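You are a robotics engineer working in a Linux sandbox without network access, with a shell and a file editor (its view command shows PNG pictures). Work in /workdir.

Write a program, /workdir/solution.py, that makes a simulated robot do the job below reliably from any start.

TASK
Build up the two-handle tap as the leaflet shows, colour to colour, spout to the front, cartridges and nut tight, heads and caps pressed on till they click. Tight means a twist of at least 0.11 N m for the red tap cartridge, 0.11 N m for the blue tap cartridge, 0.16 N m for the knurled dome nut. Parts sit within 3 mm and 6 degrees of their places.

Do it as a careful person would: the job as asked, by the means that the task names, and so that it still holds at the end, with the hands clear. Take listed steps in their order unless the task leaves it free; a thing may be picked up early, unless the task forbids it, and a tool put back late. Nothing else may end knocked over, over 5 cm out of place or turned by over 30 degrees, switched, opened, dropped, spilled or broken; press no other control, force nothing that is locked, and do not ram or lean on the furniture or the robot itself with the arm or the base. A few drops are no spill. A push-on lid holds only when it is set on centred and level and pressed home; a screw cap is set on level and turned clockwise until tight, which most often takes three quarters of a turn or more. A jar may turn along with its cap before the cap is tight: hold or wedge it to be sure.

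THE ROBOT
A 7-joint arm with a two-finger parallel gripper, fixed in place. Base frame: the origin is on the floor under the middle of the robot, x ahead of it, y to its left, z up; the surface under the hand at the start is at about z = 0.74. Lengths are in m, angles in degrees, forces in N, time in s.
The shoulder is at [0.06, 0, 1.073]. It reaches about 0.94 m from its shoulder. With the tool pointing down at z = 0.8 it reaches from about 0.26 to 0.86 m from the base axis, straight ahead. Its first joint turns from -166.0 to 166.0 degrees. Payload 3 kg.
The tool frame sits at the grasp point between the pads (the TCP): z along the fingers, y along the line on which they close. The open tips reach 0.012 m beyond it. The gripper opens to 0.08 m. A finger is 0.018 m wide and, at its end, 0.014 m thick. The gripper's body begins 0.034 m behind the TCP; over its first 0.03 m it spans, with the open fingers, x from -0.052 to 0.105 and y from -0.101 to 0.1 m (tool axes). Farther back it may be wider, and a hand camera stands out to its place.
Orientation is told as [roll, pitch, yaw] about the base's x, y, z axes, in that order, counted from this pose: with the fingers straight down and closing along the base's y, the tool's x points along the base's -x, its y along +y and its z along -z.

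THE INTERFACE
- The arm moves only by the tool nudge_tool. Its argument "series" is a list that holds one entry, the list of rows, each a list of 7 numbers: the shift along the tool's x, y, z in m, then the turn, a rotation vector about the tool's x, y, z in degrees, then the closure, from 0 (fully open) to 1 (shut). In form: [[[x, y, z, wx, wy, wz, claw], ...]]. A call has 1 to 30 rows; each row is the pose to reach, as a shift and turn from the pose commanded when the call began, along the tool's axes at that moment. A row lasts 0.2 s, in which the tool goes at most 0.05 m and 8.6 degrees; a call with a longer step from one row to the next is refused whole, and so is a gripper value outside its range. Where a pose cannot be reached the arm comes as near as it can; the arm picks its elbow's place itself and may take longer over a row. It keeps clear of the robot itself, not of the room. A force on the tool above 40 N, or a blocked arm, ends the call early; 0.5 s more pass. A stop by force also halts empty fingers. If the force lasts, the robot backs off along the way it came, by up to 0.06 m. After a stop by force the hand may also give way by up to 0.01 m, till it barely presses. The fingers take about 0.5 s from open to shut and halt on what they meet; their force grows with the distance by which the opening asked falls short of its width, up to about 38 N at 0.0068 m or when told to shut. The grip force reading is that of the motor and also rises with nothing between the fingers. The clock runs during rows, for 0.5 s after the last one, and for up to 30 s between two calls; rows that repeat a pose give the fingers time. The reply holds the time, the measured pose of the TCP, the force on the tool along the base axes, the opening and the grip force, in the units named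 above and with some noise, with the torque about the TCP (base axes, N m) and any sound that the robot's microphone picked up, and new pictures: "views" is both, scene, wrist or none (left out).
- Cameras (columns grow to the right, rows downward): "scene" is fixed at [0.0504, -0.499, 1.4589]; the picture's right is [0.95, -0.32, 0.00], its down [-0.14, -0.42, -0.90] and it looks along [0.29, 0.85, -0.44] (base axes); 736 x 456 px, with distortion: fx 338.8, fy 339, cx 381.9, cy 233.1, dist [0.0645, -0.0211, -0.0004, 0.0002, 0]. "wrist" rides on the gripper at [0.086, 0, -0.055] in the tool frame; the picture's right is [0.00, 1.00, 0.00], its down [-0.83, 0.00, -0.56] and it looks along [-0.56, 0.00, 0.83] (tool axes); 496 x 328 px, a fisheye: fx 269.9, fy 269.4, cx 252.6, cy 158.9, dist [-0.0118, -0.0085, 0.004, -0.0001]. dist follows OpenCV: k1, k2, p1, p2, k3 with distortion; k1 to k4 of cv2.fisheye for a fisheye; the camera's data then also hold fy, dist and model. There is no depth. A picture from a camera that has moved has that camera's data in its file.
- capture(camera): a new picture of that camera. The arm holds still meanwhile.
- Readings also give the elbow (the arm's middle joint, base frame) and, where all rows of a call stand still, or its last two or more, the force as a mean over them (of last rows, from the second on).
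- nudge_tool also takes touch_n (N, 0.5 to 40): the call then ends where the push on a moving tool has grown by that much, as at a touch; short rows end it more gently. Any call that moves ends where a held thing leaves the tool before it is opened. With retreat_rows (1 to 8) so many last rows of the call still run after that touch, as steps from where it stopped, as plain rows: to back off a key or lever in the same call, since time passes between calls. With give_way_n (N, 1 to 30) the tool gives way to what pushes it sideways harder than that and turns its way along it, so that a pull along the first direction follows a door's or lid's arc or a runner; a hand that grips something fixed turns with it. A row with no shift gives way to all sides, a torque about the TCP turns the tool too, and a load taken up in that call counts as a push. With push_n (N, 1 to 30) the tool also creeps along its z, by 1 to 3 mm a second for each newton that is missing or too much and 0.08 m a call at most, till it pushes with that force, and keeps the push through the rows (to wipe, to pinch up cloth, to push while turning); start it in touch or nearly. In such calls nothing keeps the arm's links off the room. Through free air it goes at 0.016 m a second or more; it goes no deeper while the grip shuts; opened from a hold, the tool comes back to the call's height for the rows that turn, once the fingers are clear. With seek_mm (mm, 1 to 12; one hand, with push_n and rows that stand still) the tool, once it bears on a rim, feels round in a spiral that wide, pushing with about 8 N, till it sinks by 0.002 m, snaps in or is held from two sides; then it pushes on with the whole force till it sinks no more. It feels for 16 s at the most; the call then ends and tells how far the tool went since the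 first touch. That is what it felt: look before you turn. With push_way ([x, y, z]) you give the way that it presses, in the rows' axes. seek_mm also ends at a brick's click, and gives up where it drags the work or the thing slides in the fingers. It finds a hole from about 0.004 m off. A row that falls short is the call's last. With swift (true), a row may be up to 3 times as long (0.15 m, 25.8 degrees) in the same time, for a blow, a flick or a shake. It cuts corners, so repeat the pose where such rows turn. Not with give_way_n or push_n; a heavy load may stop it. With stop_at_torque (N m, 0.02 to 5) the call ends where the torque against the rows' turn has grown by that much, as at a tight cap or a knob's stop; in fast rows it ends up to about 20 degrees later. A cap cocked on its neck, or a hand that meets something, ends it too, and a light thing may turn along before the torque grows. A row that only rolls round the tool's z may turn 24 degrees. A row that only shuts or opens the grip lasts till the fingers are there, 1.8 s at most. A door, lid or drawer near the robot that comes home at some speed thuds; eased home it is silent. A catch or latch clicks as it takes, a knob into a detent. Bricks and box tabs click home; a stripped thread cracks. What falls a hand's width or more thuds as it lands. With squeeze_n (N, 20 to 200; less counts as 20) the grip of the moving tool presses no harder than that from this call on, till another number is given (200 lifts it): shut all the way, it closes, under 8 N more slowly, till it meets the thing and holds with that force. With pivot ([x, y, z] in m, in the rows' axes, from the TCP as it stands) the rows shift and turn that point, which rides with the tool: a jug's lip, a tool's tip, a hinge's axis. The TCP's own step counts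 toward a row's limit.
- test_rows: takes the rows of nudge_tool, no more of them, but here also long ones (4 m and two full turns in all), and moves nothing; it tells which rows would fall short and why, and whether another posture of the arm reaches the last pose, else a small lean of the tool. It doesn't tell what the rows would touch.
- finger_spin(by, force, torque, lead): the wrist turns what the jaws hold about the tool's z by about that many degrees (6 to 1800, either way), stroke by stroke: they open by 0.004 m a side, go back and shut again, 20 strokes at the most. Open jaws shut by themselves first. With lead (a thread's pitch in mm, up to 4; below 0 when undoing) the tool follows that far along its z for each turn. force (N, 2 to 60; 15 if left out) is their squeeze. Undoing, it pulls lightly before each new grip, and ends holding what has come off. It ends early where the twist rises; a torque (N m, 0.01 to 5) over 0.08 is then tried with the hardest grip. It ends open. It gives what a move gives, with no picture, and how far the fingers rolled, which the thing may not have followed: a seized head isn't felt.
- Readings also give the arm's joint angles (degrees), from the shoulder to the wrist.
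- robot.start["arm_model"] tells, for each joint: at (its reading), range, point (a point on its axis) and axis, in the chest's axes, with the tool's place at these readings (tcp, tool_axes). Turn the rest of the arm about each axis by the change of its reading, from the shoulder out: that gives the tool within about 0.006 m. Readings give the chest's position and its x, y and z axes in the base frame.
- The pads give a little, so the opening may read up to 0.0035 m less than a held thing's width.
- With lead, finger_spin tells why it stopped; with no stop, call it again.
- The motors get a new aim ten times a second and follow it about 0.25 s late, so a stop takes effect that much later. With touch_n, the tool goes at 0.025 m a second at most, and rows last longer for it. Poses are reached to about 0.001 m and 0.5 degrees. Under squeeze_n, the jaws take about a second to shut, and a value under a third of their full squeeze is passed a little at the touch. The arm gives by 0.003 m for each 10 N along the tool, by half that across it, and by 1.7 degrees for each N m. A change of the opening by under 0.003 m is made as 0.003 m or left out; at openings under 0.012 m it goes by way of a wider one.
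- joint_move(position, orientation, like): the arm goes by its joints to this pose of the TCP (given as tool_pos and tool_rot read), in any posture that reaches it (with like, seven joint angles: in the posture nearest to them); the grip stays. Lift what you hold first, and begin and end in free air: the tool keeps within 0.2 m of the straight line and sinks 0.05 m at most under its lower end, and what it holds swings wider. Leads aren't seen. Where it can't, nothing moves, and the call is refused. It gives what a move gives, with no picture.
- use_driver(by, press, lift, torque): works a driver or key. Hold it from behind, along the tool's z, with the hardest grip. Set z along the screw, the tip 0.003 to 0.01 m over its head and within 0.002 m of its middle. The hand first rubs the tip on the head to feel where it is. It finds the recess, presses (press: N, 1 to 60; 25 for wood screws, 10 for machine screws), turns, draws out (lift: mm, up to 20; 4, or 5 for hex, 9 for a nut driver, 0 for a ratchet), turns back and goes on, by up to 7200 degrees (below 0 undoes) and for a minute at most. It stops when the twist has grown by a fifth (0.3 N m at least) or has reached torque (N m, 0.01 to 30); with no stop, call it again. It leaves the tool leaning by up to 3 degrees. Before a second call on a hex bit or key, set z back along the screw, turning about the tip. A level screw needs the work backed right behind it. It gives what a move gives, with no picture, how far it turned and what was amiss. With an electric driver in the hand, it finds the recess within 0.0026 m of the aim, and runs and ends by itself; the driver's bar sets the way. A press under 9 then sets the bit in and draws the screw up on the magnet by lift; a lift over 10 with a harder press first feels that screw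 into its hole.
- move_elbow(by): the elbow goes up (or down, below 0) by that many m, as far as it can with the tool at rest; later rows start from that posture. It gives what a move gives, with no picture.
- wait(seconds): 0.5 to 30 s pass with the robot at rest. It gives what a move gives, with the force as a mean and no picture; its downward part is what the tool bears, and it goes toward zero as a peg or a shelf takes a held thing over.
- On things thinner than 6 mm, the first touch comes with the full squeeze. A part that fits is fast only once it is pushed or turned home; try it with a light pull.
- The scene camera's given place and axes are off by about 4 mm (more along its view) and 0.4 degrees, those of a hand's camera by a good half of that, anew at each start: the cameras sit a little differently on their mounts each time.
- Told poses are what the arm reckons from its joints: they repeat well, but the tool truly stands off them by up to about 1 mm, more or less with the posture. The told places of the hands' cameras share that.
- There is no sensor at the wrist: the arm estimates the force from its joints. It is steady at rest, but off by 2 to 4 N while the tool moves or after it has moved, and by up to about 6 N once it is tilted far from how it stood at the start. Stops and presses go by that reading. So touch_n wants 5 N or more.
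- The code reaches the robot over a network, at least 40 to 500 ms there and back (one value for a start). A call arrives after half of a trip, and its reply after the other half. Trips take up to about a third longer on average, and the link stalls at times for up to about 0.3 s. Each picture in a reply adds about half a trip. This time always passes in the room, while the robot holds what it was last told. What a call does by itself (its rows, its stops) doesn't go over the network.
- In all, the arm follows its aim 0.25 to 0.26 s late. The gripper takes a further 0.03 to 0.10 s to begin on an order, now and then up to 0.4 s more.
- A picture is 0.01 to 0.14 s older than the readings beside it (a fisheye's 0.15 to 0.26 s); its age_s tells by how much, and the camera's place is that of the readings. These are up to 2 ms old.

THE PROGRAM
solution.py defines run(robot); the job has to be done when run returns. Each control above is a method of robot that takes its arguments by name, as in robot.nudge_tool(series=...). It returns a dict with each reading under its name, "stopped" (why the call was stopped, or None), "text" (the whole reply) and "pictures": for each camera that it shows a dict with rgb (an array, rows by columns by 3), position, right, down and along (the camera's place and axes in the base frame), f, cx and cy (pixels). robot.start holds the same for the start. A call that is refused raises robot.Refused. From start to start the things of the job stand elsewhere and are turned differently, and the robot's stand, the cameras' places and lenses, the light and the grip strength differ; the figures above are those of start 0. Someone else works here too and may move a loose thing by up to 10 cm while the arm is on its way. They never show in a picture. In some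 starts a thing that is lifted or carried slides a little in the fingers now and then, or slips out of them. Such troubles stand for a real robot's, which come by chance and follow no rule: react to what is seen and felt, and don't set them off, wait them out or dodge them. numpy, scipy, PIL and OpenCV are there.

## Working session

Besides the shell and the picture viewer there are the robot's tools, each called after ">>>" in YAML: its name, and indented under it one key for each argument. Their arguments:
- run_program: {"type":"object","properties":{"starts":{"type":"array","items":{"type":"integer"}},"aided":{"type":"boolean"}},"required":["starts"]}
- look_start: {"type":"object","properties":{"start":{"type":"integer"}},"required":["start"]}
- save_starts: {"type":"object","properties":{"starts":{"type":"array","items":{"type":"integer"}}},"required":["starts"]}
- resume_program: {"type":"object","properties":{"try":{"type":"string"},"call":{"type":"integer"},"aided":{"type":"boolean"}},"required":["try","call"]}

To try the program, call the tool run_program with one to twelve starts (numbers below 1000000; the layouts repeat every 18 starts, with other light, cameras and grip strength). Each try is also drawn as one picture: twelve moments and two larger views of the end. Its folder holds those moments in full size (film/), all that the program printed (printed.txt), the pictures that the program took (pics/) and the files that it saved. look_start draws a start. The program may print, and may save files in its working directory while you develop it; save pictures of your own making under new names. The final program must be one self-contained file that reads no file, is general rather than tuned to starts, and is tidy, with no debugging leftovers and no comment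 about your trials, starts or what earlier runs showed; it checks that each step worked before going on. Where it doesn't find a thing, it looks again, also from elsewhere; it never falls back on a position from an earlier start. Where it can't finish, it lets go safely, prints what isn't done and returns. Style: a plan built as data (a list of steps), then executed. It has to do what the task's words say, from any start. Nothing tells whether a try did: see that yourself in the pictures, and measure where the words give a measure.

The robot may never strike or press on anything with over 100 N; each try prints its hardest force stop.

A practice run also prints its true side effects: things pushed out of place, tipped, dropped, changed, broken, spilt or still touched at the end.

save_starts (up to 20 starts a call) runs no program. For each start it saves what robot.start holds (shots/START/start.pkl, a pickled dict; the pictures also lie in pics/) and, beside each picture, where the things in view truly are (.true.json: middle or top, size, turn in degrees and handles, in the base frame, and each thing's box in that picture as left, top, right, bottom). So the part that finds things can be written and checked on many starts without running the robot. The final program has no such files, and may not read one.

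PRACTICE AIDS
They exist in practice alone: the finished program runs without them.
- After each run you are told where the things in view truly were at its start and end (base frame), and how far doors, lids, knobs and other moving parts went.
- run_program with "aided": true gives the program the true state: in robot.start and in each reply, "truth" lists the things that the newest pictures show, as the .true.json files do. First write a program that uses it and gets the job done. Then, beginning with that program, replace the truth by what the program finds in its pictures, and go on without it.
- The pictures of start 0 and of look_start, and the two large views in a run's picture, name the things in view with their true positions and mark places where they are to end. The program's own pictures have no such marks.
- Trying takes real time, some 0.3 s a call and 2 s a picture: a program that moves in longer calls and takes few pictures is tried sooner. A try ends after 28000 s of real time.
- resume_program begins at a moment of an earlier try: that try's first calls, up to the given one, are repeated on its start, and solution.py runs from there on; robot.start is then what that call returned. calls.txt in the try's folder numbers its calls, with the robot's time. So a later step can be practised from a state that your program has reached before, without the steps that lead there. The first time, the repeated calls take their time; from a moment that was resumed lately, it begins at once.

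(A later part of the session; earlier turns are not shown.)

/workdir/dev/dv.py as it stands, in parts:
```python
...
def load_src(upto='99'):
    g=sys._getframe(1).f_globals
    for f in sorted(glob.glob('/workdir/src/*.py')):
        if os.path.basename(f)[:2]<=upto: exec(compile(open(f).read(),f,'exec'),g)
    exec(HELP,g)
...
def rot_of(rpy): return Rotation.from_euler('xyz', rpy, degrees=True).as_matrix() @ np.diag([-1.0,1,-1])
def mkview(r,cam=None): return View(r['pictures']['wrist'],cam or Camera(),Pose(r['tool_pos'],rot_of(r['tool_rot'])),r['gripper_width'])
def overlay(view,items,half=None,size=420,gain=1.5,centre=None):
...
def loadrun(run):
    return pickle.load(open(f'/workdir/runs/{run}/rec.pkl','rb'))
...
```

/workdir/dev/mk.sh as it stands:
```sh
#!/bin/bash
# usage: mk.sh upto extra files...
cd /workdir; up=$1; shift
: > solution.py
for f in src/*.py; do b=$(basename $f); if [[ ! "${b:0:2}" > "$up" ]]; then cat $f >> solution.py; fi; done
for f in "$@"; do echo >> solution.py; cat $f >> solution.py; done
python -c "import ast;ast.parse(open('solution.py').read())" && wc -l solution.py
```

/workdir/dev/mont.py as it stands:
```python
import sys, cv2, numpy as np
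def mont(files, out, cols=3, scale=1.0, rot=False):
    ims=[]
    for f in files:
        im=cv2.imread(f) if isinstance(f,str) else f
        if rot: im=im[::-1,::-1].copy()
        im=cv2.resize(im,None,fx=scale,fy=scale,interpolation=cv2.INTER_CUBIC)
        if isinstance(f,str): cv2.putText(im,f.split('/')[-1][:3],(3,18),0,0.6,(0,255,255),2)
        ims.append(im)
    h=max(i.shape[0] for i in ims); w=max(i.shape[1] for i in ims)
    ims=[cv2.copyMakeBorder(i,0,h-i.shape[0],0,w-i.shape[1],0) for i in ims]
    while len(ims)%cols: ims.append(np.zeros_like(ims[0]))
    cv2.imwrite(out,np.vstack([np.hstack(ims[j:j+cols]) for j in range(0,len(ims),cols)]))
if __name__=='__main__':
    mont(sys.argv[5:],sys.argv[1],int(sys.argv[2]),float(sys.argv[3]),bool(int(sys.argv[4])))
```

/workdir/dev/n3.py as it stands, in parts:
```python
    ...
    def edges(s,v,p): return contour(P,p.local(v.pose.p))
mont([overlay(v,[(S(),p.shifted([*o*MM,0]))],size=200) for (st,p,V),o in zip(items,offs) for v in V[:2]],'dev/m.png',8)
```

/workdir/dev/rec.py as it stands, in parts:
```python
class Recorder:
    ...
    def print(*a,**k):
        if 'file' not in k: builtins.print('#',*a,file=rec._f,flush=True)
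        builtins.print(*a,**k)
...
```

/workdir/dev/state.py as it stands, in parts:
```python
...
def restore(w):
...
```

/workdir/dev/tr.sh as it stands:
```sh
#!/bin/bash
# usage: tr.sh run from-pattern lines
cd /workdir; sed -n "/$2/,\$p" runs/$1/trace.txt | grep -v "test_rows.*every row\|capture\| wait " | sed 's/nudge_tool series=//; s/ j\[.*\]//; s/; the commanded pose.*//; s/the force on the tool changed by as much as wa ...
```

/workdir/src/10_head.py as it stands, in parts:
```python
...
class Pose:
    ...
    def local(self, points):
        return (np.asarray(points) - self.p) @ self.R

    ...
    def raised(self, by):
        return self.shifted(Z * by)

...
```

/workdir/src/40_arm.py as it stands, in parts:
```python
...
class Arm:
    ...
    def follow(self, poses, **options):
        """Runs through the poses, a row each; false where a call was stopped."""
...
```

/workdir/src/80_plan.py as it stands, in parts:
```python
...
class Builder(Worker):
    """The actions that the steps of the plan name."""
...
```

>>> run_program:
  starts: [8,4,16]
  aided: true

```text
start 8: the program crashed; ended at 776 s after 636 calls; force stops 0; side effects: none; picture: runs/030_start8/film.png
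truly, at the start (base frame, m): base ring middle [0.079, 0.733, 0.744], turned -56.0 degrees; valve shroud middle [0.164, 0.55, 0.756], turned 46.0 degrees; base ring middle [0.027, 0.535, 0.744], turned -117.0 degrees; valve shroud middle [0.021, 0.446, 0.756], turned -106.0 degrees; glide ring middle [0.137, 0.466, 0.742], turned -24.0 degrees; glide ring middle [0.343, 0.552, 0.742], turned -6.0 degrees; swivel spout middle [0.632, 0.515, 0.767], turned 1.0 degrees; red tap cartridge middle [0.104, 0.64, 0.77], turned 0.0 degrees; red tap head middle [0.304, 0.445, 0.754], turned 0.0 degrees; red index cap middle [0.265, 0.534, 0.747], turned -33.0 degrees; blue tap cartridge middle [0.044, 0.64, 0.77], turned 0.0 degrees; blue tap head middle [0.232, 0.405, 0.754], turned -1.0 degrees; blue index cap middle [0.35, 0.502, 0.747], turned -5.0 degrees; knurled dome nut middle [0.419, 0.48, 0.752], turned -16.0 degrees; valve block middle [0.074, 0.64, 0.748], turned 0.0 degrees; green teat cover middle [-0.05, 0.42, 0.762], turned 0.0 degrees
truly, at the end (base frame, m): base ring middle [0.26, 0.626, 0.788], turned 24.0 degrees; valve shroud middle [0.26, 0.625, 0.808], turned 76.0 degrees; base ring middle [0.441, 0.625, 0.788], turned 157.0 degrees; valve shroud middle [-0.02, 0.375, 0.756], turned 51.0 degrees; glide ring middle [0.137, 0.466, 0.742], turned -24.0 degrees; glide ring middle [0.343, 0.552, 0.742], turned -6.0 degrees; swivel spout middle [0.632, 0.515, 0.767], turned 1.0 degrees; red tap cartridge middle [0.26, 0.625, 0.813], turned 13.0 degrees; red tap head middle [0.304, 0.445, 0.754], turned 0.0 degrees; red index cap middle [0.265, 0.534, 0.747], turned -33.0 degrees; blue tap cartridge middle [0.44, 0.625, 0.813], turned -82.0 degrees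; blue tap head middle [0.232, 0.405, 0.754], turned -1.0 degrees; blue index cap middle [0.35, 0.502, 0.747], turned -5.0 degrees; knurled dome nut middle [0.419, 0.48, 0.752], turned -16.0 degrees; tap leaflet middle [0.385, 0.788, 0.873], turned 2.0 degrees; spout rest middle [0.569, 0.521, 0.763], turned -6.0 degrees
Trying again, as the blue cartridge does not get tight.
  strokes ..xxx 335 120 0
  proud blue cartridge 1.3 [ 1.4 -0.8  1.3] 0
  strokes ........xx.x 1211 120 0
  proud red cartridge 1.2 [0.8 0.  0.9] 0
Trying again, as the hand could not rise (stopped in row 2: the held thing left the tool; the commanded pose is now the measured one).
Trying again, as no shroud is in sight.
Trying again, as no shroud is in sight.
Traceback (most recent call last):
  File "solution.py", line 1793, in run
    try: _run(rec)
         ~~~~^^^^^
  File "solution.py", line 1701, in run
    builder.carry_out(step)
    ~~~~~~~~~~~~~~~~~^^^^^^
  File "solution.py", line 1666, in carry_out
    return getattr(self, step.action)(step)
           ~~~~~~~~~~~~~~~~~~~~~~~~~~^^^^^^
  File "solution.py", line 1727, in g
    out=f(self,*a,**k)
  File "solution.py", line 1595, in lay
    self.confirm(self.mount(step))
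                 ~~~~~~~~~~^^^^^^
  File "solution.py", line 1557, in mount
    self.insert(step, force)
    ~~~~~~~~~~~^^^^^^^^^^^^^
  File "solution.py", line 1727, in g
    out=f(self,*a,**k)
  File "solution.py", line 1537, in insert
    arm, tool = self.arm, self.fetch(step) @ self.hold.inverse()
                          ~~~~~~~~~~^^^^^^
  File "solution.py", line 1526, in fetch
    self.must(things, f"no {step.kind.name} is in sight")
    ~~~~~~~~~^^^^^^^^^^^^^^^^^^^^^^^^^^^^^^^^^^^^^^^^^^^^
  File "solution.py", line 1296, in must
    raise Trouble(f"{what} ({self.arm.stopped})" if self.arm.stopped else what)
<run_path>.Trouble: no shroud is in sight

start 4: the program crashed; ended at 552 s after 528 calls; force stops 0; side effects: none; picture: runs/030_start4/film.png
truly, at the start (base frame, m): base ring middle [0.471, 0.382, 0.744], turned 100.0 degrees; valve shroud middle [0.109, 0.676, 0.756], turned -65.0 degrees; base ring middle [0.091, 0.417, 0.744], turned 155.0 degrees; valve shroud middle [0.103, 0.32, 0.756], turned -157.0 degrees; glide ring middle [0.224, 0.351, 0.742], turned -137.0 degrees; glide ring middle [0.566, 0.292, 0.742], turned -83.0 degrees; swivel spout middle [0.65, 0.424, 0.794], turned -2.0 degrees; red tap cartridge middle [0.148, 0.517, 0.77], turned -9.0 degrees; red tap head middle [0.384, 0.352, 0.754], turned 30.0 degrees; red index cap middle [0.231, 0.444, 0.747], turned 16.0 degrees; blue tap cartridge middle [0.089, 0.527, 0.77], turned -9.0 degrees; blue tap head middle [0.295, 0.322, 0.754], turned 5.0 degrees; blue index cap middle [0.356, 0.442, 0.747], turned 18.0 degrees; knurled dome nut middle [0.564, 0.414, 0.752], turned -127.0 degrees; valve block middle [0.118, 0.522, 0.748], turned -9.0 degrees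; vent tube middle [-0.007, 0.492, 0.784], turned 0.0 degrees
truly, at the end (base frame, m): base ring middle [0.31, 0.525, 0.788], turned 72.0 degrees; valve shroud middle [0.109, 0.676, 0.756], turned -65.0 degrees; base ring middle [0.49, 0.526, 0.788], turned 64.0 degrees; valve shroud middle [0.103, 0.32, 0.756], turned -157.0 degrees; glide ring middle [0.224, 0.351, 0.742], turned -137.0 degrees; glide ring middle [0.566, 0.292, 0.742], turned -83.0 degrees; swivel spout middle [0.65, 0.424, 0.794], turned -2.0 degrees; red tap cartridge middle [0.148, 0.517, 0.77], turned -9.0 degrees; red tap head middle [0.384, 0.352, 0.754], turned 30.0 degrees; red index cap middle [0.231, 0.444, 0.747], turned 16.0 degrees; blue tap cartridge middle [0.49, 0.525, 0.813], turned -90.0 degrees; blue tap head middle [0.295, 0.322, 0.754], turned 5.0 degrees; blue index cap middle [0.356, 0.442, 0.747], turned 18.0 degrees; knurled dome nut middle [0.564, 0.414, 0.752], turned -127.0 degrees; tap leaflet middle [0.434, 0.685, 0.873], turned -2.0 degrees; spout rest middle [0.65, 0.428, 0.763], turned -2.0 degrees
Trying again, as the fingers missed the base ring.
Trying again, as the blue cartridge does not get tight.
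Trying again, as the blue cartridge can't be reached on the tap.
Trying again, as the blue cartridge can't be reached on the tap.
Traceback (most recent call last):
  File "solution.py", line 1793, in run
    try: _run(rec)
         ~~~~^^^^^
  File "solution.py", line 1701, in run
    builder.carry_out(step)
    ~~~~~~~~~~~~~~~~~^^^^^^
  File "solution.py", line 1666, in carry_out
    return getattr(self, step.action)(step)
           ~~~~~~~~~~~~~~~~~~~~~~~~~~^^^^^^
  File "solution.py", line 1727, in g
    out=f(self,*a,**k)
  File "solution.py", line 1604, in screw_on
    tool, arc = self.stance(thing, handle.points[0, 2] + 13 * MM, opening, (120, 60))
                ~~~~~~~~~~~^^^^^^^^^^^^^^^^^^^^^^^^^^^^^^^^^^^^^^^^^^^^^^^^^^^^^^^^^^
  File "solution.py", line 1580, in stance
    raise Trouble(f"the {thing.kind.name} can't be reached on the tap")
<run_path>.Trouble: the blue cartridge can't be reached on the tap

start 16: the program ran to its end; ended at 1385 s after 816 calls; force stops 1, the hardest at 40 N; side effects: none; picture: runs/030_start16/film.png
truly, at the start (base frame, m): base ring middle [0.333, -0.067, 0.744], turned -106.0 degrees; valve shroud middle [0.382, -0.283, 0.756], turned 92.0 degrees; base ring middle [0.667, 0.046, 0.744], turned -94.0 degrees; valve shroud middle [0.381, 0.05, 0.756], turned -94.0 degrees; glide ring middle [0.446, -0.615, 0.742], turned -98.0 degrees; glide ring middle [0.302, -0.378, 0.742], turned 52.0 degrees; swivel spout middle [0.48, -0.5, 0.767], turned -180.0 degrees; red tap cartridge middle [0.496, -0.055, 0.77], turned -114.0 degrees; red tap head middle [0.304, -0.254, 0.754], turned -99.0 degrees; red index cap middle [0.379, -0.171, 0.747], turned -174.0 degrees; blue tap cartridge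 middle [0.52, 0.0, 0.77], turned -114.0 degrees; blue tap head middle [0.305, -0.183, 0.754], turned -121.0 degrees; blue index cap middle [0.444, -0.171, 0.747], turned -79.0 degrees; knurled dome nut middle [0.376, -0.385, 0.752], turned 141.0 degrees
truly, at the end (base frame, m): base ring middle [0.525, -0.34, 0.788], turned -156.0 degrees; valve shroud middle [0.525, -0.16, 0.808], turned 141.0 degrees; base ring middle [0.525, -0.16, 0.788], turned -12.0 degrees; valve shroud middle [0.525, -0.34, 0.808], turned 156.0 degrees; glide ring middle [0.525, -0.25, 0.832], turned -47.0 degrees; glide ring middle [0.525, -0.25, 0.787], turned 82.0 degrees; swivel spout middle [0.444, -0.25, 0.828], turned -90.0 degrees; red tap head middle [0.525, -0.16, 0.84], turned -48.0 degrees; red index cap middle [0.525, -0.16, 0.855], turned -101.0 degrees; blue tap head middle [0.525, -0.34, 0.84], turned -90.0 degrees; blue index cap middle [0.525, -0.34, 0.856], turned -129.0 degrees; knurled dome nut middle [0.525, -0.25, 0.846], turned -161.0 degrees; tap leaflet middle [0.698, -0.254, 0.873], turned -91.0 degrees; spout rest middle [0.467, -0.482, 0.763], turned -97.0 degrees; valve block middle [0.508, -0.027, 0.748], turned -114.0 degrees
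Trying again, as the blue cartridge does not get tight.
Trying again, as the blue cartridge does not get tight.
  strokes .xx.x 419 120 0
  proud blue cartridge 1.3 [0.8 0.5 0.1] 0
  strokes ...x.........xxx 1642 120 0
  proud red cartridge 1.1 [-0.1 -0.5  1.4] 0
  SLID knurled dome nut call 580 [-1.06  0.47 -0.26] -1 w 0.0351
  strokes ..................x...x.xx 2719 120 0
  proud dome nut 1.4 [ 0.1 -1.   0.6] 0
Trying again, as the fingers missed the red head (stopped in row 1: the force on the tool passed its limit at 40 N (the readings are from after the stop); the commanded pose is now the measured one).
  proud red head 0.6 [-2.5 -0.2  3.6] 1
  proud blue head 0.7 [0.2 0.6 5.2] 2
  proud red cap 1.2 [-0.3 -0.3  4.2] 3
  proud blue cap 1.3 [-0.6  1.2  6.3] 4
```

```bash
cd /workdir; grep "^# >>" runs/030_start16/trace.txt | tail -1; for s in 8 4 16; do grep HELD runs/030_start$s/trace.txt | cut -c3-; done; dev/tr.sh 030_start8 "let_go" 200 | awk '/screw_on blue/{f=1} f' | grep "stop_at\|Trying" | cut -c1-190 | head -24
```

```text
# >> press_top blue cap  [1376s]
HELD base ring [ 0.36  0.46 -0.39] 0
HELD base ring [-0.67  0.44  0.42] 0
HELD base ring [-0.4   0.73  0.64] 0
HELD base ring [ 0.19  0.26 -0.04] 0
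HELD base ring [0.14 0.42 0.01] 0
HELD base ring [ 1.09  0.47 -0.09] 1
HELD blue tap cartridge [ 0.54  0.35 -0.04] 0
HELD blue tap cartridge [ 0.65  0.44 -0.04] 0
HELD red tap cartridge [0.09 0.48 0.27] 0
HELD red tap cartridge [-0.08  0.12 -0.43] 0
HELD valve shroud [-0.26 -0.19  0.81] 0
HELD valve shroud [0.13 0.78 0.71] 0
HELD valve shroud [-14.13  80.4   68.66] 171
HELD base ring [-0.08  0.46 -0.36] 0
HELD base ring [-0.69  0.83 -0.06] 0
HELD base ring [-0.24 -0.11 -0.36] 0
HELD base ring [ 0.31  0.59 -0.26] 0
HELD blue tap cartridge [-1.27  0.44 -0.81] 2
HELD blue tap cartridge [ 0.04  0.37 -1.01] 2
HELD base ring [0.82 0.42 0.53] 0
HELD base ring [-0.49 -0.29  0.13] 0
HELD base ring [-0.19  0.33 -0.49] 0
HELD base ring [-0.57  0.77  0.28] 0
HELD blue tap cartridge [-0.57  0.65 -0.62] 0
HELD blue tap cartridge [ 0.18  0.7  -0.42] 0
HELD red tap cartridge [ 0.42  0.25 -0.62] 0
HELD red tap cartridge [ 0.11  0.35 -0.92] 0
HELD valve shroud [-0.31  0.55 -0.07] 0
HELD valve shroud [-0.24  0.55  0.43] 0
HELD valve shroud [-0.14  0.23 -0.77] 0
HELD valve shroud [ 0.04  0.41 -0.27] 0
HELD glide ring [-0.31  0.75 -0.27] 0
HELD glide ring [-1.14  0.42  0.43] 0
HELD red tap head [ 0.58  0.55 -0.17] 0
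HELD red tap head [-0.65  0.72 -0.38] 0
HELD blue index cap [-0.1   0.08 -0.42] 0
HELD blue index cap [0.3  0.61 0.18] 0
HELD swivel spout [-0.68  3.82  0.2 ] 1
HELD swivel spout [-1.12  3.64  0.08] 1
HELD glide ring [-0.14  0.59  0.34] 0
HELD glide ring [-0.66  0.74  0.48] 0
HELD knurled dome nut [ 1.02  0.2  -0.97] 0
HELD knurled dome nut [ 1.02  0.35 -0.77] 0
HELD red tap head [-0.74  0.14 -0.27] 0
HELD red tap head [-0.72  0.08 -0.27] 0
HELD blue tap head [-0.01  0.82 -0.27] 0
HELD blue tap head [-0.38  0.74 -0.47] 0
HELD red index cap [0.25 0.06 0.28] 0
HELD red index cap [-0.04  0.57 -0.62] 0
HELD blue index cap [-0.7  -0.28 -0.02] 0
HELD blue index cap [-0.66  0.32 -0.32] 0
162 7rows claw1.00 squeeze_n=26 stop_at_torque=0.28 t207.2 p[0.4409, 0.6255, 0.8212] r[0.1, 0.0, 28.7] F[1.4, -1.0, 0.5] Tz0.08 w0.0211 
164 7rows claw1.00 squeeze_n=26 stop_at_torque=0.28 t212.1 p[0.4408, 0.6253, 0.8217] r[0.0, -0.1, 28.7] F[1.2, -0.2, 2.9] Tz0.2 w0.0211 
166 7rows claw1.00 squeeze_n=26 stop_at_torque=0.28 t216.3 p[0.4411, 0.6253, 0.8211] r[0.2, 0.1, 28.3] F[1.2, 0.9, 0.7] Tz0.02 w0.0211 
168 7rows claw1.00 squeeze_n=26 stop_at_torque=0.28 t222.2 p[0.4408, 0.6253, 0.8205] r[0.0, 0.3, 27.9] F[-0.7, -2.0, -0.4] Tz0.01 w0.0211 
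170 7rows claw1.00 squeeze_n=26 stop_at_torque=0.28 t226.8 p[0.4411, 0.6254, 0.8205] r[0.2, 0.0, 28.1] F[4.5, -0.6, 3.2] Tz0.09 w0.0211 
172 7rows claw1.00 squeeze_n=26 stop_at_torque=0.28 t231.3 p[0.4409, 0.6257, 0.8195] r[-0.1, -0.1, 28.2] F[3.7, 1.7, -0.4] Tz0.2 w0.0211 
174 7rows claw1.00 squeeze_n=26 stop_at_torque=0.28 t235.5 p[0.4413, 0.6257, 0.8193] r[0.1, -0.1, 28.1] F[1.2, 1.7, 3.1] Tz0.13 w0.0207 
176 7rows claw1.00 squeeze_n=26 stop_at_torque=0.28 t239.7 p[0.4413, 0.6255, 0.8182] r[0.3, 0.1, 28.0] F[2.2, -0.6, -0.7] Tz-0.02 w0.0211 
178 7rows claw1.00 squeeze_n=26 stop_at_torque=0.28 t244.1 p[0.4408, 0.6252, 0.8182] r[0.1, 0.0, 28.4] F[1.9, -3.7, 3.0] Tz0.15 w0.0211 
180 7rows claw1.00 squeeze_n=26 stop_at_torque=0.28 t249.0 p[0.4403, 0.6252, 0.8173] r[0.2, -0.2, 28.3] F[0.8, -2.9, 0.9] Tz-0.21 w0.0211 
182 7rows claw1.00 squeeze_n=26 stop_at_torque=0.28 t253.5 p[0.4406, 0.6255, 0.8169] r[0.0, -0.4, 28.2] F[4.2, -4.2, 0.4] Tz0.04 w0.0211 
184 7rows claw1.00 squeeze_n=26 stop_at_torque=0.28 t257.0 p[0.4402, 0.6254, 0.8176] r[0.1, 0.0, 147.3] F[1.3, 0.0, -1.3] Tz-0.13 w0.0211 stopped in row 3: the torque grew by the amount aske
186 7rows claw1.00 squeeze_n=26 stop_at_torque=0.28 t260.1 p[0.4401, 0.6249, 0.8173] r[0.1, -0.3, 28.7] F[0.5, -3.3, 0.6] Tz0.2 w0.0211 
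188 7rows claw1.00 squeeze_n=26 stop_at_torque=0.28 t264.4 p[0.4401, 0.6253, 0.8169] r[-0.1, -0.1, 28.5] F[1.0, -4.2, 0.3] Tz0.07 w0.0211 
190 7rows claw1.00 squeeze_n=26 stop_at_torque=0.28 t268.6 p[0.4403, 0.6253, 0.817] r[0.1, 0.0, 28.4] F[2.9, -1.0, -1.3] Tz0.0 w0.0211 
192 7rows claw1.00 squeeze_n=26 stop_at_torque=0.28 t274.3 p[0.4402, 0.6252, 0.8168] r[0.0, 0.2, 47.2] F[1.4, -0.3, -0.5] Tz0.35 w0.0196 stopped in row 7: the torque grew by the amount asked
194 7rows claw1.00 squeeze_n=26 stop_at_torque=0.28 t278.6 p[0.4406, 0.6254, 0.8176] r[0.0, -0.1, 28.3] F[1.9, -2.0, -1.1] Tz0.07 w0.0211 
196 7rows claw1.00 squeeze_n=26 stop_at_torque=0.28 t282.8 p[0.4404, 0.6254, 0.8175] r[0.0, -0.1, 28.3] F[1.7, -3.0, -0.4] Tz-0.06 w0.0211 
# Trying again, as the blue cartridge does not get tight.
251 7rows claw1.00 squeeze_n=26 stop_at_torque=0.28 t345.3 p[0.4408, 0.6254, 0.8221] r[0.2, -0.2, 28.7] F[2.1, -2.5, 1.2] Tz0.33 w0.0207 
253 7rows claw1.00 squeeze_n=26 stop_at_torque=0.28 t349.5 p[0.4409, 0.6254, 0.8218] r[0.1, -0.4, 28.5] F[3.7, -0.3, 1.1] Tz0.05 w0.0207 
255 7rows claw1.00 squeeze_n=26 stop_at_torque=0.28 t353.5 p[0.44, 0.6265, 0.822] r[-0.1, -0.3, 107.9] F[1.2, -1.5, -0.6] Tz0.17 w0.0189 stopped in row 4: the torque grew by the amount asked
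257 7rows claw1.00 squeeze_n=26 stop_at_torque=0.28 t357.2 p[0.4401, 0.6264, 0.8209] r[0.1, -0.2, 99.7] F[1.1, -0.2, 0.3] Tz0.22 w0.0204 stopped in row 4: the torque grew by the amount asked
259 7rows claw1.00 squeeze_n=26 stop_at_torque=0.28 t360.3 p[0.4402, 0.6251, 0.8209] r[0.0, 0.0, 143.9] F[1.0, 0.4, -1.3] Tz-0.02 w0.0204 stopped in row 3: the torque grew by the amount aske
```

```bash
cd /workdir; grep -B14 -A12 "held thing left" runs/030_start8/trace.txt | head -36 | grep -v test_rows | sed 's/nudge_tool series=//; s/ j\[.*\]//' | cut -c1-200; echo; grep -B9 -A1 "Trying again, as the fingers missed" runs/030_start4/trace.txt runs/030_start16/trace.txt -h| grep -v test_rows | sed 's/nudge_tool series=//; s/ j\[.*\]//' | cut -c1-200
```

```text
# >> take shroud grip(c0.8 w41 lean5 roll0)  [486s]
350 1rows claw0.36 t493.6 p[0.2601, 0.6256, 0.8507] r[-0.1, 0.1, 119.1] F[0.7, -0.2, -1.7] Tz-0.14 w0.0511
352 13rows claw0.36 t497.0 p[-0.0215, 0.4581, 0.869] r[0.4, -5.1, 164.9] F[-0.2, 0.2, 2.3] Tz-0.04 w0.0511 
353 1rows claw0.36 views=wrist t497.8 p[-0.0214, 0.4583, 0.8693] r[0.4, -5.1, 164.9] F[-0.3, 0.3, 2.3] Tz-0.04 w0.0511 pic 43
  refine shroud n1 fit 0.32 d[-0.44  0.35  0.  ] turn 0.0
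355 4rows claw0.36 t499.4 p[0.0217, 0.4473, 0.8199] r[0.4, -5.1, 164.9] F[0.6, -1.3, -0.3] Tz0.12 w0.0511 
356 1rows claw0.36 views=wrist t500.2 p[0.0216, 0.4472, 0.82] r[0.4, -5.1, 164.9] F[0.8, -1.4, -0.7] Tz0.12 w0.0511 pic 44
  refine shroud n2 fit 0.41 d[ 0.13 -0.08  0.  ] turn 0.0
357 5rows claw0.36 touch_n=8 t503.3 p[0.0213, 0.4473, 0.7706] r[-0.1, -5.2, 164.9] F[1.5, -0.9, 1.7] Tz0.03 w0.0511 
358 3rows claw0.36 touch_n=8 t504.5 p[0.021, 0.4474, 0.7646] r[0.0, -5.2, 164.9] F[0.0, 0.1, 0.1] Tz0.23 w0.0511 
359 1rows claw1.00 squeeze_n=200 t506.0 p[0.021, 0.4473, 0.7646] r[-0.2, -4.8, 165.0] F[0.8, 0.7, 0.2] Tz0.18 w0.04
360 2rows claw1.00 touch_n=20.0 t509.3 p[0.0207, 0.4473, 0.8339] r[-0.2, -4.8, 165.1] F[0.5, -0.3, -1.9] Tz-0.2 w0.0 stopped in row 2: the held thing left the tool; the commanded pose is now the measu
# HELD valve shroud [-14.13  80.4   68.66] 171
# Trying again, as the hand could not rise (stopped in row 2: the held thing left the tool; the commanded pose is now the measured one).
# >> free_hand [501s]
# >> let_go [501s]
361 1rows claw0.90 t510.3 p[0.0207, 0.4472, 0.8338] r[-0.2, -4.8, 165.1] F[0.5, -0.3, -2.0] Tz-0.19 w0.0081
362 1rows claw0.90 touch_n=16 t511.9 p[0.0204, 0.4468, 0.8592] r[-0.2, -4.8, 165.1] F[0.4, 0.0, -1.1] Tz0.06 w0.0081 
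# >> survey [502s]
363 1rows claw0.00 t513.1 p[0.0204, 0.4467, 0.8592] r[-0.2, -4.8, 165.1] F[0.5, -0.1, -1.4] Tz0.07 w0.0799
366 21rows claw0.00 t518.1 p[0.5072, 0.5668, 0.9925] r[0.0, 5.2, 6.1] F[-0.7, -1.2, -1.0] Tz-0.16 w0.0799 
367 1rows claw0.00 views=wrist t518.9 p[0.5072, 0.5661, 0.9929] r[0.0, 5.1, 6.2] F[-0.4, -0.9, -1.8] Tz0.02 w0.0799 pic 45

72 1rows claw0.25 views=wrist t86.3 p[0.4923, 0.4217, 0.8438] r[0.0, 0.2, 63.1] F[-1.0, -1.6, 0.8] Tz0.03 w0.06 pic 17
  refine base ring n1 fit 0.44 d[-0.01  0.11  0.  ] turn 0.0
74 2rows claw0.25 t87.9 p[0.4711, 0.3808, 0.8184] r[0.0, 0.1, 62.6] F[-0.5, -1.7, -0.1] Tz0.07 w0.06 
75 1rows claw0.25 views=wrist t88.8 p[0.4712, 0.3812, 0.8184] r[0.0, 0.2, 62.7] F[-0.7, -2.3, -0.7] Tz0.07 w0.06 pic 18
  refine base ring n2 fit 0.52 d[-0.1  -0.15  0.  ] turn 0.0
76 5rows claw0.25 touch_n=8 t92.5 p[0.4716, 0.382, 0.7593] r[0.0, 0.2, 62.6] F[-0.3, -0.6, 0.9] Tz0.06 w0.06 
77 3rows claw0.25 touch_n=8 t93.8 p[0.4715, 0.3811, 0.7532] r[0.1, -0.3, 63.2] F[-1.1, -0.9, 0.0] Tz0.06 w0.06 
78 1rows claw1.00 squeeze_n=200 t95.5 p[0.4715, 0.3811, 0.7533] r[0.1, -0.3, 63.2] F[-1.2, -0.9, 0.0] Tz0.06 w0.0
# Trying again, as the fingers missed the base ring.
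# >> free_hand [83s]
--
655 1rows claw0.69 touch_n=20.0 t1139.2 p[0.3825, -0.2502, 0.8955] r[0.1, 0.3, -0.4] F[-0.3, -0.9, -0.5] Tz-0.18 w0.0249 
656 1rows claw0.33 t1140.5 p[0.3825, -0.2501, 0.8955] r[0.1, 0.3, -0.4] F[-0.1, -0.8, -0.5] Tz-0.19 w0.0537
658 11rows claw0.33 t1143.9 p[0.3248, -0.5704, 0.8241] r[-0.2, -0.2, -65.1] F[0.9, -1.9, 0.9] Tz0.05 w0.0537 
659 1rows claw0.33 views=wrist t1144.9 p[0.3247, -0.5699, 0.8239] r[-0.2, -0.2, -65.0] F[0.7, -1.6, 0.7] Tz0.02 w0.0537 pic 70
  refine red head n1 fit 0.46 d[1.25 0.38 0.  ] turn 0.0
660 5rows claw0.33 touch_n=8 t1148.7 p[0.3255, -0.5695, 0.7651] r[0.3, 0.0, -65.1] F[-0.2, -0.2, 0.4] Tz-0.02 w0.0537 
661 3rows claw0.33 touch_n=8 t1150.1 p[0.3255, -0.5695, 0.7589] r[0.3, 0.0, -65.1] F[-0.6, -0.6, 0.0] Tz0.01 w0.0537 
662 1rows claw1.00 squeeze_n=200 t1151.2 p[0.3256, -0.5693, 0.7592] r[0.0, -0.1, -65.1] F[-0.2, -0.9, -0.8] Tz-0.09 w0.0531 | stopped in row 1: the force on the tool passed its limit at 40 N (the read
# Trying again, as the fingers missed the red head (stopped in row 1: the force on the tool passed its limit at 40 N (the readings are from after the stop); the commanded pose is now the measured one)
# >> free_hand [1144s]
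```

```bash
cd /workdir; cat > dev/v1.py <<'E'
from dv import *
load_src()
rec=loadrun(sys.argv[1]); ims=[]
for j in map(int,sys.argv[2:]):
    im=rec['pics'][j][1]['pictures']['wrist']['rgb'][:,:,::-1]; im=np.clip(im*1.3,0,255).astype(np.uint8).copy(); cv2.putText(im,str(j),(5,22),0,0.8,(0,255,255),2); ims.append(im)
mont(ims,'dev/m.png',3)
E
python dev/v1.py 030_start8 43 44 49 50 52 53; sed -n '/^662 /,$p' runs/030_start16/trace.txt | grep -A12 "take red head" | head -14 | sed 's/nudge_tool series=//; s/ j\[.*\]//' | cut -c1-170; python - <<'E'
import pickle
rec=pickle.load(open('/workdir/runs/030_start8/rec.pkl','rb'))
for j in (44,45,49,52):
    print(j,[(t['centre'],t['tilt']) for t in (lambda t:t['things'] if isinstance(t,dict) else t)(rec['pics'][j][1]['truth']) if 'shroud' in t['name']])
E
```

```text
# >> take red head grip(c0.2 w44 lean0 roll0)  [1198s]
712 1rows claw0.33 t1209.0 p[0.4436, -0.2604, 0.9334] r[0.0, 0.0, 6.9] F[0.5, 0.7, 0.7] Tz0.06 w0.0537 | 
713 test_rows series=3rows claw0.33  every row is in reach
714 9rows claw0.33 t1212.2 p[0.3247, -0.5683, 0.8238] r[0.2, 0.0, -65.2] F[-1.0, -1.1, 0.0] Tz-0.08 w0.0537 
715 1rows claw0.33 views=wrist t1213.3 p[0.325, -0.5681, 0.824] r[0.2, 0.0, -65.1] F[-0.9, -0.8, -0.1] Tz-0.09 w0.0537 pic 82
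  refine red head n1 fit 0.47 d[ 0.48 -0.39  0.  ] turn 0.0
716 5rows claw0.33 touch_n=8 t1217.0 p[0.326, -0.5685, 0.7649] r[0.2, 0.0, -65.1] F[0.3, -1.4, 0.5] Tz-0.02 w0.0537 
717 3rows claw0.33 touch_n=8 t1218.5 p[0.3259, -0.5686, 0.7596] r[-0.3, -0.1, -65.1] F[-0.4, -2.1, -0.3] Tz-0.03 w0.0537 
718 1rows claw1.00 squeeze_n=200 t1220.2 p[0.3257, -0.5687, 0.7596] r[-0.2, -0.1, -65.1] F[-0.2, -2.0, -0.2] Tz-0.03 w0.0432 | 
719 2rows claw1.00 touch_n=20.0 t1223.8 p[0.3256, -0.5683, 0.8294] r[-0.3, -0.1, -65.0] F[0.3, -0.3, -1.0] Tz-0.22 w0.0432 
# HELD red tap head [-0.74  0.14 -0.27] 0
720 test_rows series=5rows claw1.00  every row is in reach
721 17rows claw1.00 t1228.4 p[0.5252, -0.1601, 0.8764] r[0.0, -0.3, 4.9] F[0.8, -0.5, -0.8] Tz0.06 w0.0432 
44 [([0.26, 0.625, 0.808], 0), ([0.021, 0.446, 0.756], 0)]
45 [([0.26, 0.625, 0.808], 0), ([-0.02, 0.375, 0.756], 180)]
49 [([0.26, 0.625, 0.808], 0), ([-0.02, 0.375, 0.756], 180)]
52 [([0.26, 0.625, 0.808], 0), ([-0.02, 0.375, 0.756], 180)]
```

View /workdir/dev/m.png

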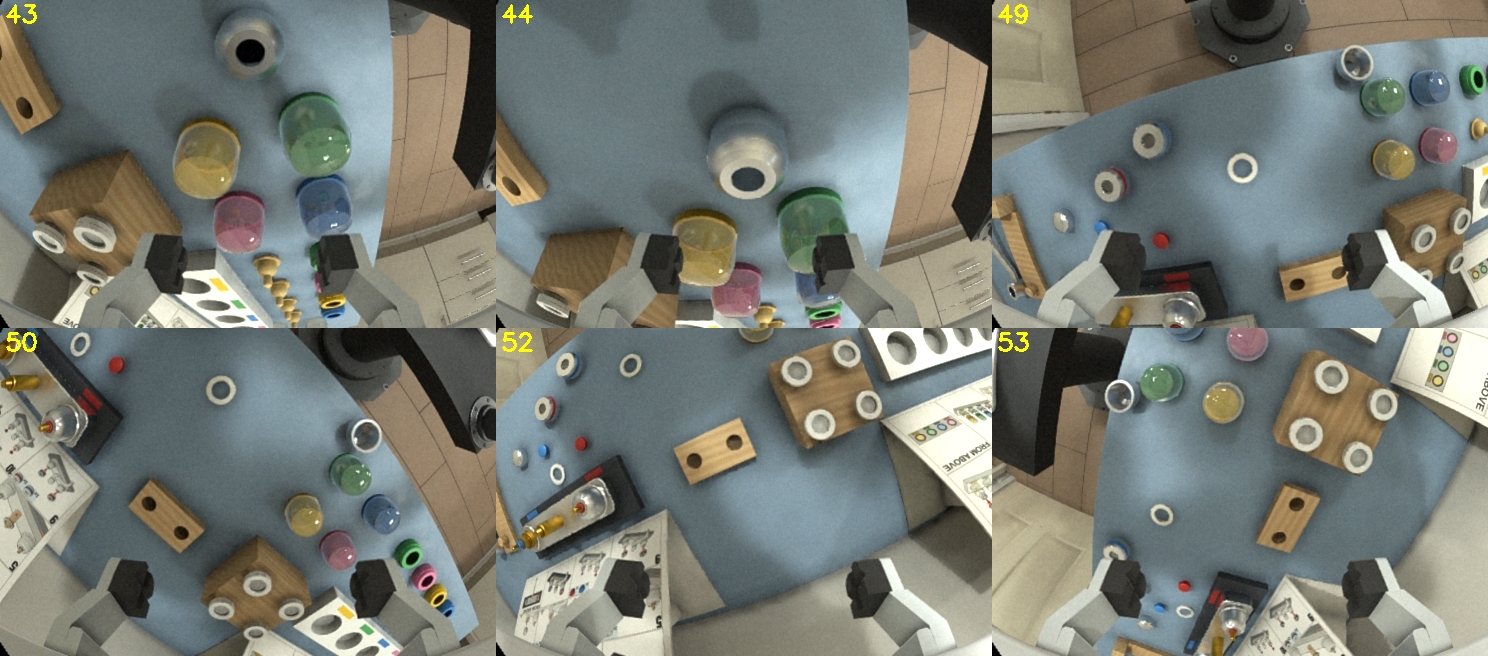

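```bash
cd /workdir; python dev/state.py 030_start8 359; cat > dev/t1.py <<'E'
def run(robot):
    b=restore(Builder(robot)); arm=b.arm; arm.opening=0
    def rep():
        tr=robot._last['truth']; tr=tr['things'] if isinstance(tr,dict) else tr
        t=min((t for t in tr if 'shroud' in t['name']),key=lambda t:np.linalg.norm(t['centre']-arm.tool.p))
        print(robot._last['time'],round(arm.tool.p[2],4),arm.tool.local(t['centre'])*1e3,t['tilt'],arm.width,robot._last['gripper_force'],(arm.stopped or '')[:45],robot._last.get('heard'))
    arm.follow([arm.aim]); rep()
    for k in range(16):
        arm.follow([arm.aim.raised(0.005)]); rep()
        if arm.width<0.01: break
E
dev/mk.sh 99 dev/hook.py dev/_state.py dev/t1.py dev/rec.py
```

```text
state from /take 359 ['shroud', 'grip(c0.8 w41 lean5 roll0)', '']
1826 solution.py
```

>>> resume_program:
  try: "030_start8"
  call: 359
  aided: true

```text
start 8: the program ran to its end; ended at 515 s after 11 calls; force stops 0; side effects: none; picture: runs/031_start8/film.png
truly, at the start (base frame, m): base ring middle [0.079, 0.733, 0.744], turned -56.0 degrees; valve shroud middle [0.164, 0.55, 0.756], turned 46.0 degrees; base ring middle [0.027, 0.535, 0.744], turned -117.0 degrees; valve shroud middle [0.021, 0.446, 0.756], turned -106.0 degrees; glide ring middle [0.137, 0.466, 0.742], turned -24.0 degrees; glide ring middle [0.343, 0.552, 0.742], turned -6.0 degrees; swivel spout middle [0.632, 0.515, 0.767], turned 1.0 degrees; red tap cartridge middle [0.104, 0.64, 0.77], turned 0.0 degrees; red tap head middle [0.304, 0.445, 0.754], turned 0.0 degrees; red index cap middle [0.265, 0.534, 0.747], turned -33.0 degrees; blue tap cartridge middle [0.044, 0.64, 0.77], turned 0.0 degrees; blue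 tap head middle [0.232, 0.405, 0.754], turned -1.0 degrees; blue index cap middle [0.35, 0.502, 0.747], turned -5.0 degrees; knurled dome nut middle [0.419, 0.48, 0.752], turned -16.0 degrees; valve block middle [0.074, 0.64, 0.748], turned 0.0 degrees; green teat cover middle [-0.05, 0.42, 0.762], turned 0.0 degrees
truly, at the end (base frame, m): base ring middle [0.26, 0.626, 0.788], turned 24.0 degrees; valve shroud middle [0.26, 0.625, 0.808], turned 76.0 degrees; base ring middle [0.441, 0.625, 0.788], turned 157.0 degrees; valve shroud middle [-0.001, 0.385, 0.758], turned 37.0 degrees; glide ring middle [0.137, 0.466, 0.742], turned -24.0 degrees; glide ring middle [0.343, 0.552, 0.742], turned -6.0 degrees; swivel spout middle [0.632, 0.515, 0.767], turned 1.0 degrees; red tap cartridge middle [0.26, 0.625, 0.813], turned 13.0 degrees; red tap head middle [0.304, 0.445, 0.754], turned 0.0 degrees; red index cap middle [0.265, 0.534, 0.747], turned -33.0 degrees; blue tap cartridge middle [0.44, 0.625, 0.813], turned -82.0 degrees; blue tap head middle [0.232, 0.405, 0.754], turned -1.0 degrees; blue index cap middle [0.35, 0.502, 0.747], turned -5.0 degrees; knurled dome nut middle [0.419, 0.48, 0.752], turned -16.0 degrees; green teat cover middle [-0.064, 0.423, 0.762], turned -4.0 degrees; yellow teat cover middle [-0.05, 0.5, 0.762], turned 0.0 degrees
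506.8 0.7644 [0.78 0.32 8.36] 0 0.04 29.1  None
507.6 0.7689 [0.49 0.18 7.89] 0 0.04 29.0  None
508.4 0.7742 [0.76 0.3  8.16] 0 0.04 28.8  None
509.2 0.7801 [0.86 0.42 9.06] 1 0.0407 0.3  None
510.0 0.7844 [0.81 0.4  8.36] 1 0.04 28.8  None
510.8 0.7899 [0.6  0.28 8.88] 1 0.04 28.9  None
511.6 0.7947 [0.56 0.18 8.68] 1 0.04 29.4  None
512.4 0.7997 [0.61 0.37 8.68] 1 0.04 28.9  None
513.2 0.8045 [0.4  0.01 8.5 ] 1 0.04 28.5  None
  SLID valve shroud call 10 [8.23 0.01 2.63] 7 w 0.0403
514.0 0.8097 [ 9.   -0.05 10.99] 7 0.0403 0.0  None
  SLID valve shroud call 11 [-8.89 61.77 44.2 ] 161 w 0.0
514.6 0.8109 [-8.11 61.72 52.55] 161 0.0 22.0 stopped in row 1: the held thing left the too None
```

```bash
cd /workdir; cat > dev/t1.py <<'E'
def run(robot):
    b=restore(Builder(robot)); arm=b.arm; arm.opening=0.036
    def rep():
        tr=robot._last['truth']; tr=tr['things'] if isinstance(tr,dict) else tr
        t=min((t for t in tr if 'shroud' in t['name']),key=lambda t:np.linalg.norm(t['centre']-arm.tool.p))
        print(robot._last['time'],round(arm.tool.p[2],4),arm.tool.local(t['centre'])*1e3,t['centre'],t['tilt'],arm.width,robot._last['gripper_force'],(arm.stopped or '')[:45],robot._last.get('heard'))
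    arm.follow([arm.aim]); rep()
    arm.follow([arm.aim.raised(0.03)]); rep()
    for k in range(12):
        arm.follow([arm.aim.raised(0.004)]); rep()
E
dev/mk.sh 99 dev/hook.py dev/_state.py dev/t1.py dev/rec.py
```

```text
1826 solution.py
```

>>> resume_program:
  try: "030_start8"
  call: 359
  aided: true

```text
start 8: the program ran to its end; ended at 517 s after 14 calls; force stops 0; side effects: tp shroud1 is still touched; picture: runs/032_start8/film.png
truly, at the start (base frame, m): base ring middle [0.079, 0.733, 0.744], turned -56.0 degrees; valve shroud middle [0.164, 0.55, 0.756], turned 46.0 degrees; base ring middle [0.027, 0.535, 0.744], turned -117.0 degrees; valve shroud middle [0.021, 0.446, 0.756], turned -106.0 degrees; glide ring middle [0.137, 0.466, 0.742], turned -24.0 degrees; glide ring middle [0.343, 0.552, 0.742], turned -6.0 degrees; swivel spout middle [0.632, 0.515, 0.767], turned 1.0 degrees; red tap cartridge middle [0.104, 0.64, 0.77], turned 0.0 degrees; red tap head middle [0.304, 0.445, 0.754], turned 0.0 degrees; red index cap middle [0.265, 0.534, 0.747], turned -33.0 degrees; blue tap cartridge middle [0.044, 0.64, 0.77], turned 0.0 degrees; blue tap head middle [0.232, 0.405, 0.754], turned -1.0 degrees; blue index cap middle [0.35, 0.502, 0.747], turned -5.0 degrees; knurled dome nut middle [0.419, 0.48, 0.752], turned -16.0 degrees; valve block middle [0.074, 0.64, 0.748], turned 0.0 degrees; green teat cover middle [-0.05, 0.42, 0.762], turned 0.0 degrees
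truly, at the end (base frame, m): base ring middle [0.26, 0.626, 0.788], turned 24.0 degrees; valve shroud middle [0.26, 0.625, 0.808], turned 76.0 degrees; base ring middle [0.441, 0.625, 0.788], turned 157.0 degrees; valve shroud middle [0.022, 0.447, 0.834], turned -105.0 degrees; glide ring middle [0.137, 0.466, 0.742], turned -24.0 degrees; glide ring middle [0.343, 0.552, 0.742], turned -6.0 degrees; swivel spout middle [0.632, 0.515, 0.767], turned 1.0 degrees; red tap cartridge middle [0.26, 0.625, 0.813], turned 13.0 degrees; red tap head middle [0.304, 0.445, 0.754], turned 0.0 degrees; red index cap middle [0.265, 0.534, 0.747], turned -33.0 degrees; blue tap cartridge middle [0.44, 0.625, 0.813], turned -82.0 degrees; blue tap head middle [0.232, 0.405, 0.754], turned -1.0 degrees; blue index cap middle [0.35, 0.502, 0.747], turned -5.0 degrees; knurled dome nut middle [0.419, 0.48, 0.752], turned -16.0 degrees; green teat cover middle [-0.05, 0.42, 0.762], turned 0.0 degrees; yellow teat cover middle [-0.05, 0.5, 0.762], turned 0.0 degrees
506.8 0.7644 [0.78 0.3  8.36] [0.021, 0.447, 0.756] 0 0.0403 18.0  None
507.6 0.794 [0.58 0.47 7.98] [0.021, 0.447, 0.786] 0 0.0403 18.0  None
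508.4 0.7983 [0.95 0.57 8.25] [0.021, 0.447, 0.79] 0 0.0403 17.8  None
509.2 0.8029 [1.23 0.3  8.83] [0.022, 0.447, 0.794] 0 0.0403 17.6  None
510.0 0.8072 [0.62 0.56 8.17] [0.021, 0.447, 0.799] 0 0.0403 17.8  None
510.8 0.811 [0.71 0.23 8.97] [0.021, 0.447, 0.802] 0 0.0403 17.9  None
511.6 0.8147 [0.78 0.21 8.66] [0.021, 0.447, 0.806] 0 0.0403 18.4  None
512.4 0.8185 [0.77 0.63 8.46] [0.021, 0.447, 0.81] 0 0.0403 17.9  None
513.2 0.8219 [0.28 0.54 7.9 ] [0.021, 0.447, 0.814] 0 0.0403 17.5  None
514.0 0.8264 [0.54 0.58 8.38] [0.021, 0.447, 0.818] 0 0.0403 17.9  None
514.9 0.8306 [0.8  0.73 8.56] [0.021, 0.447, 0.822] 0 0.0403 17.9  None
515.7 0.8344 [0.45 0.6  8.39] [0.021, 0.447, 0.826] 0 0.0403 18.2  None
516.5 0.8387 [0.66 0.55 8.67] [0.021, 0.447, 0.83] 0 0.0403 17.9  None
517.3 0.8425 [0.65 0.98 8.47] [0.022, 0.447, 0.834] 0 0.0403 18.1  None
```

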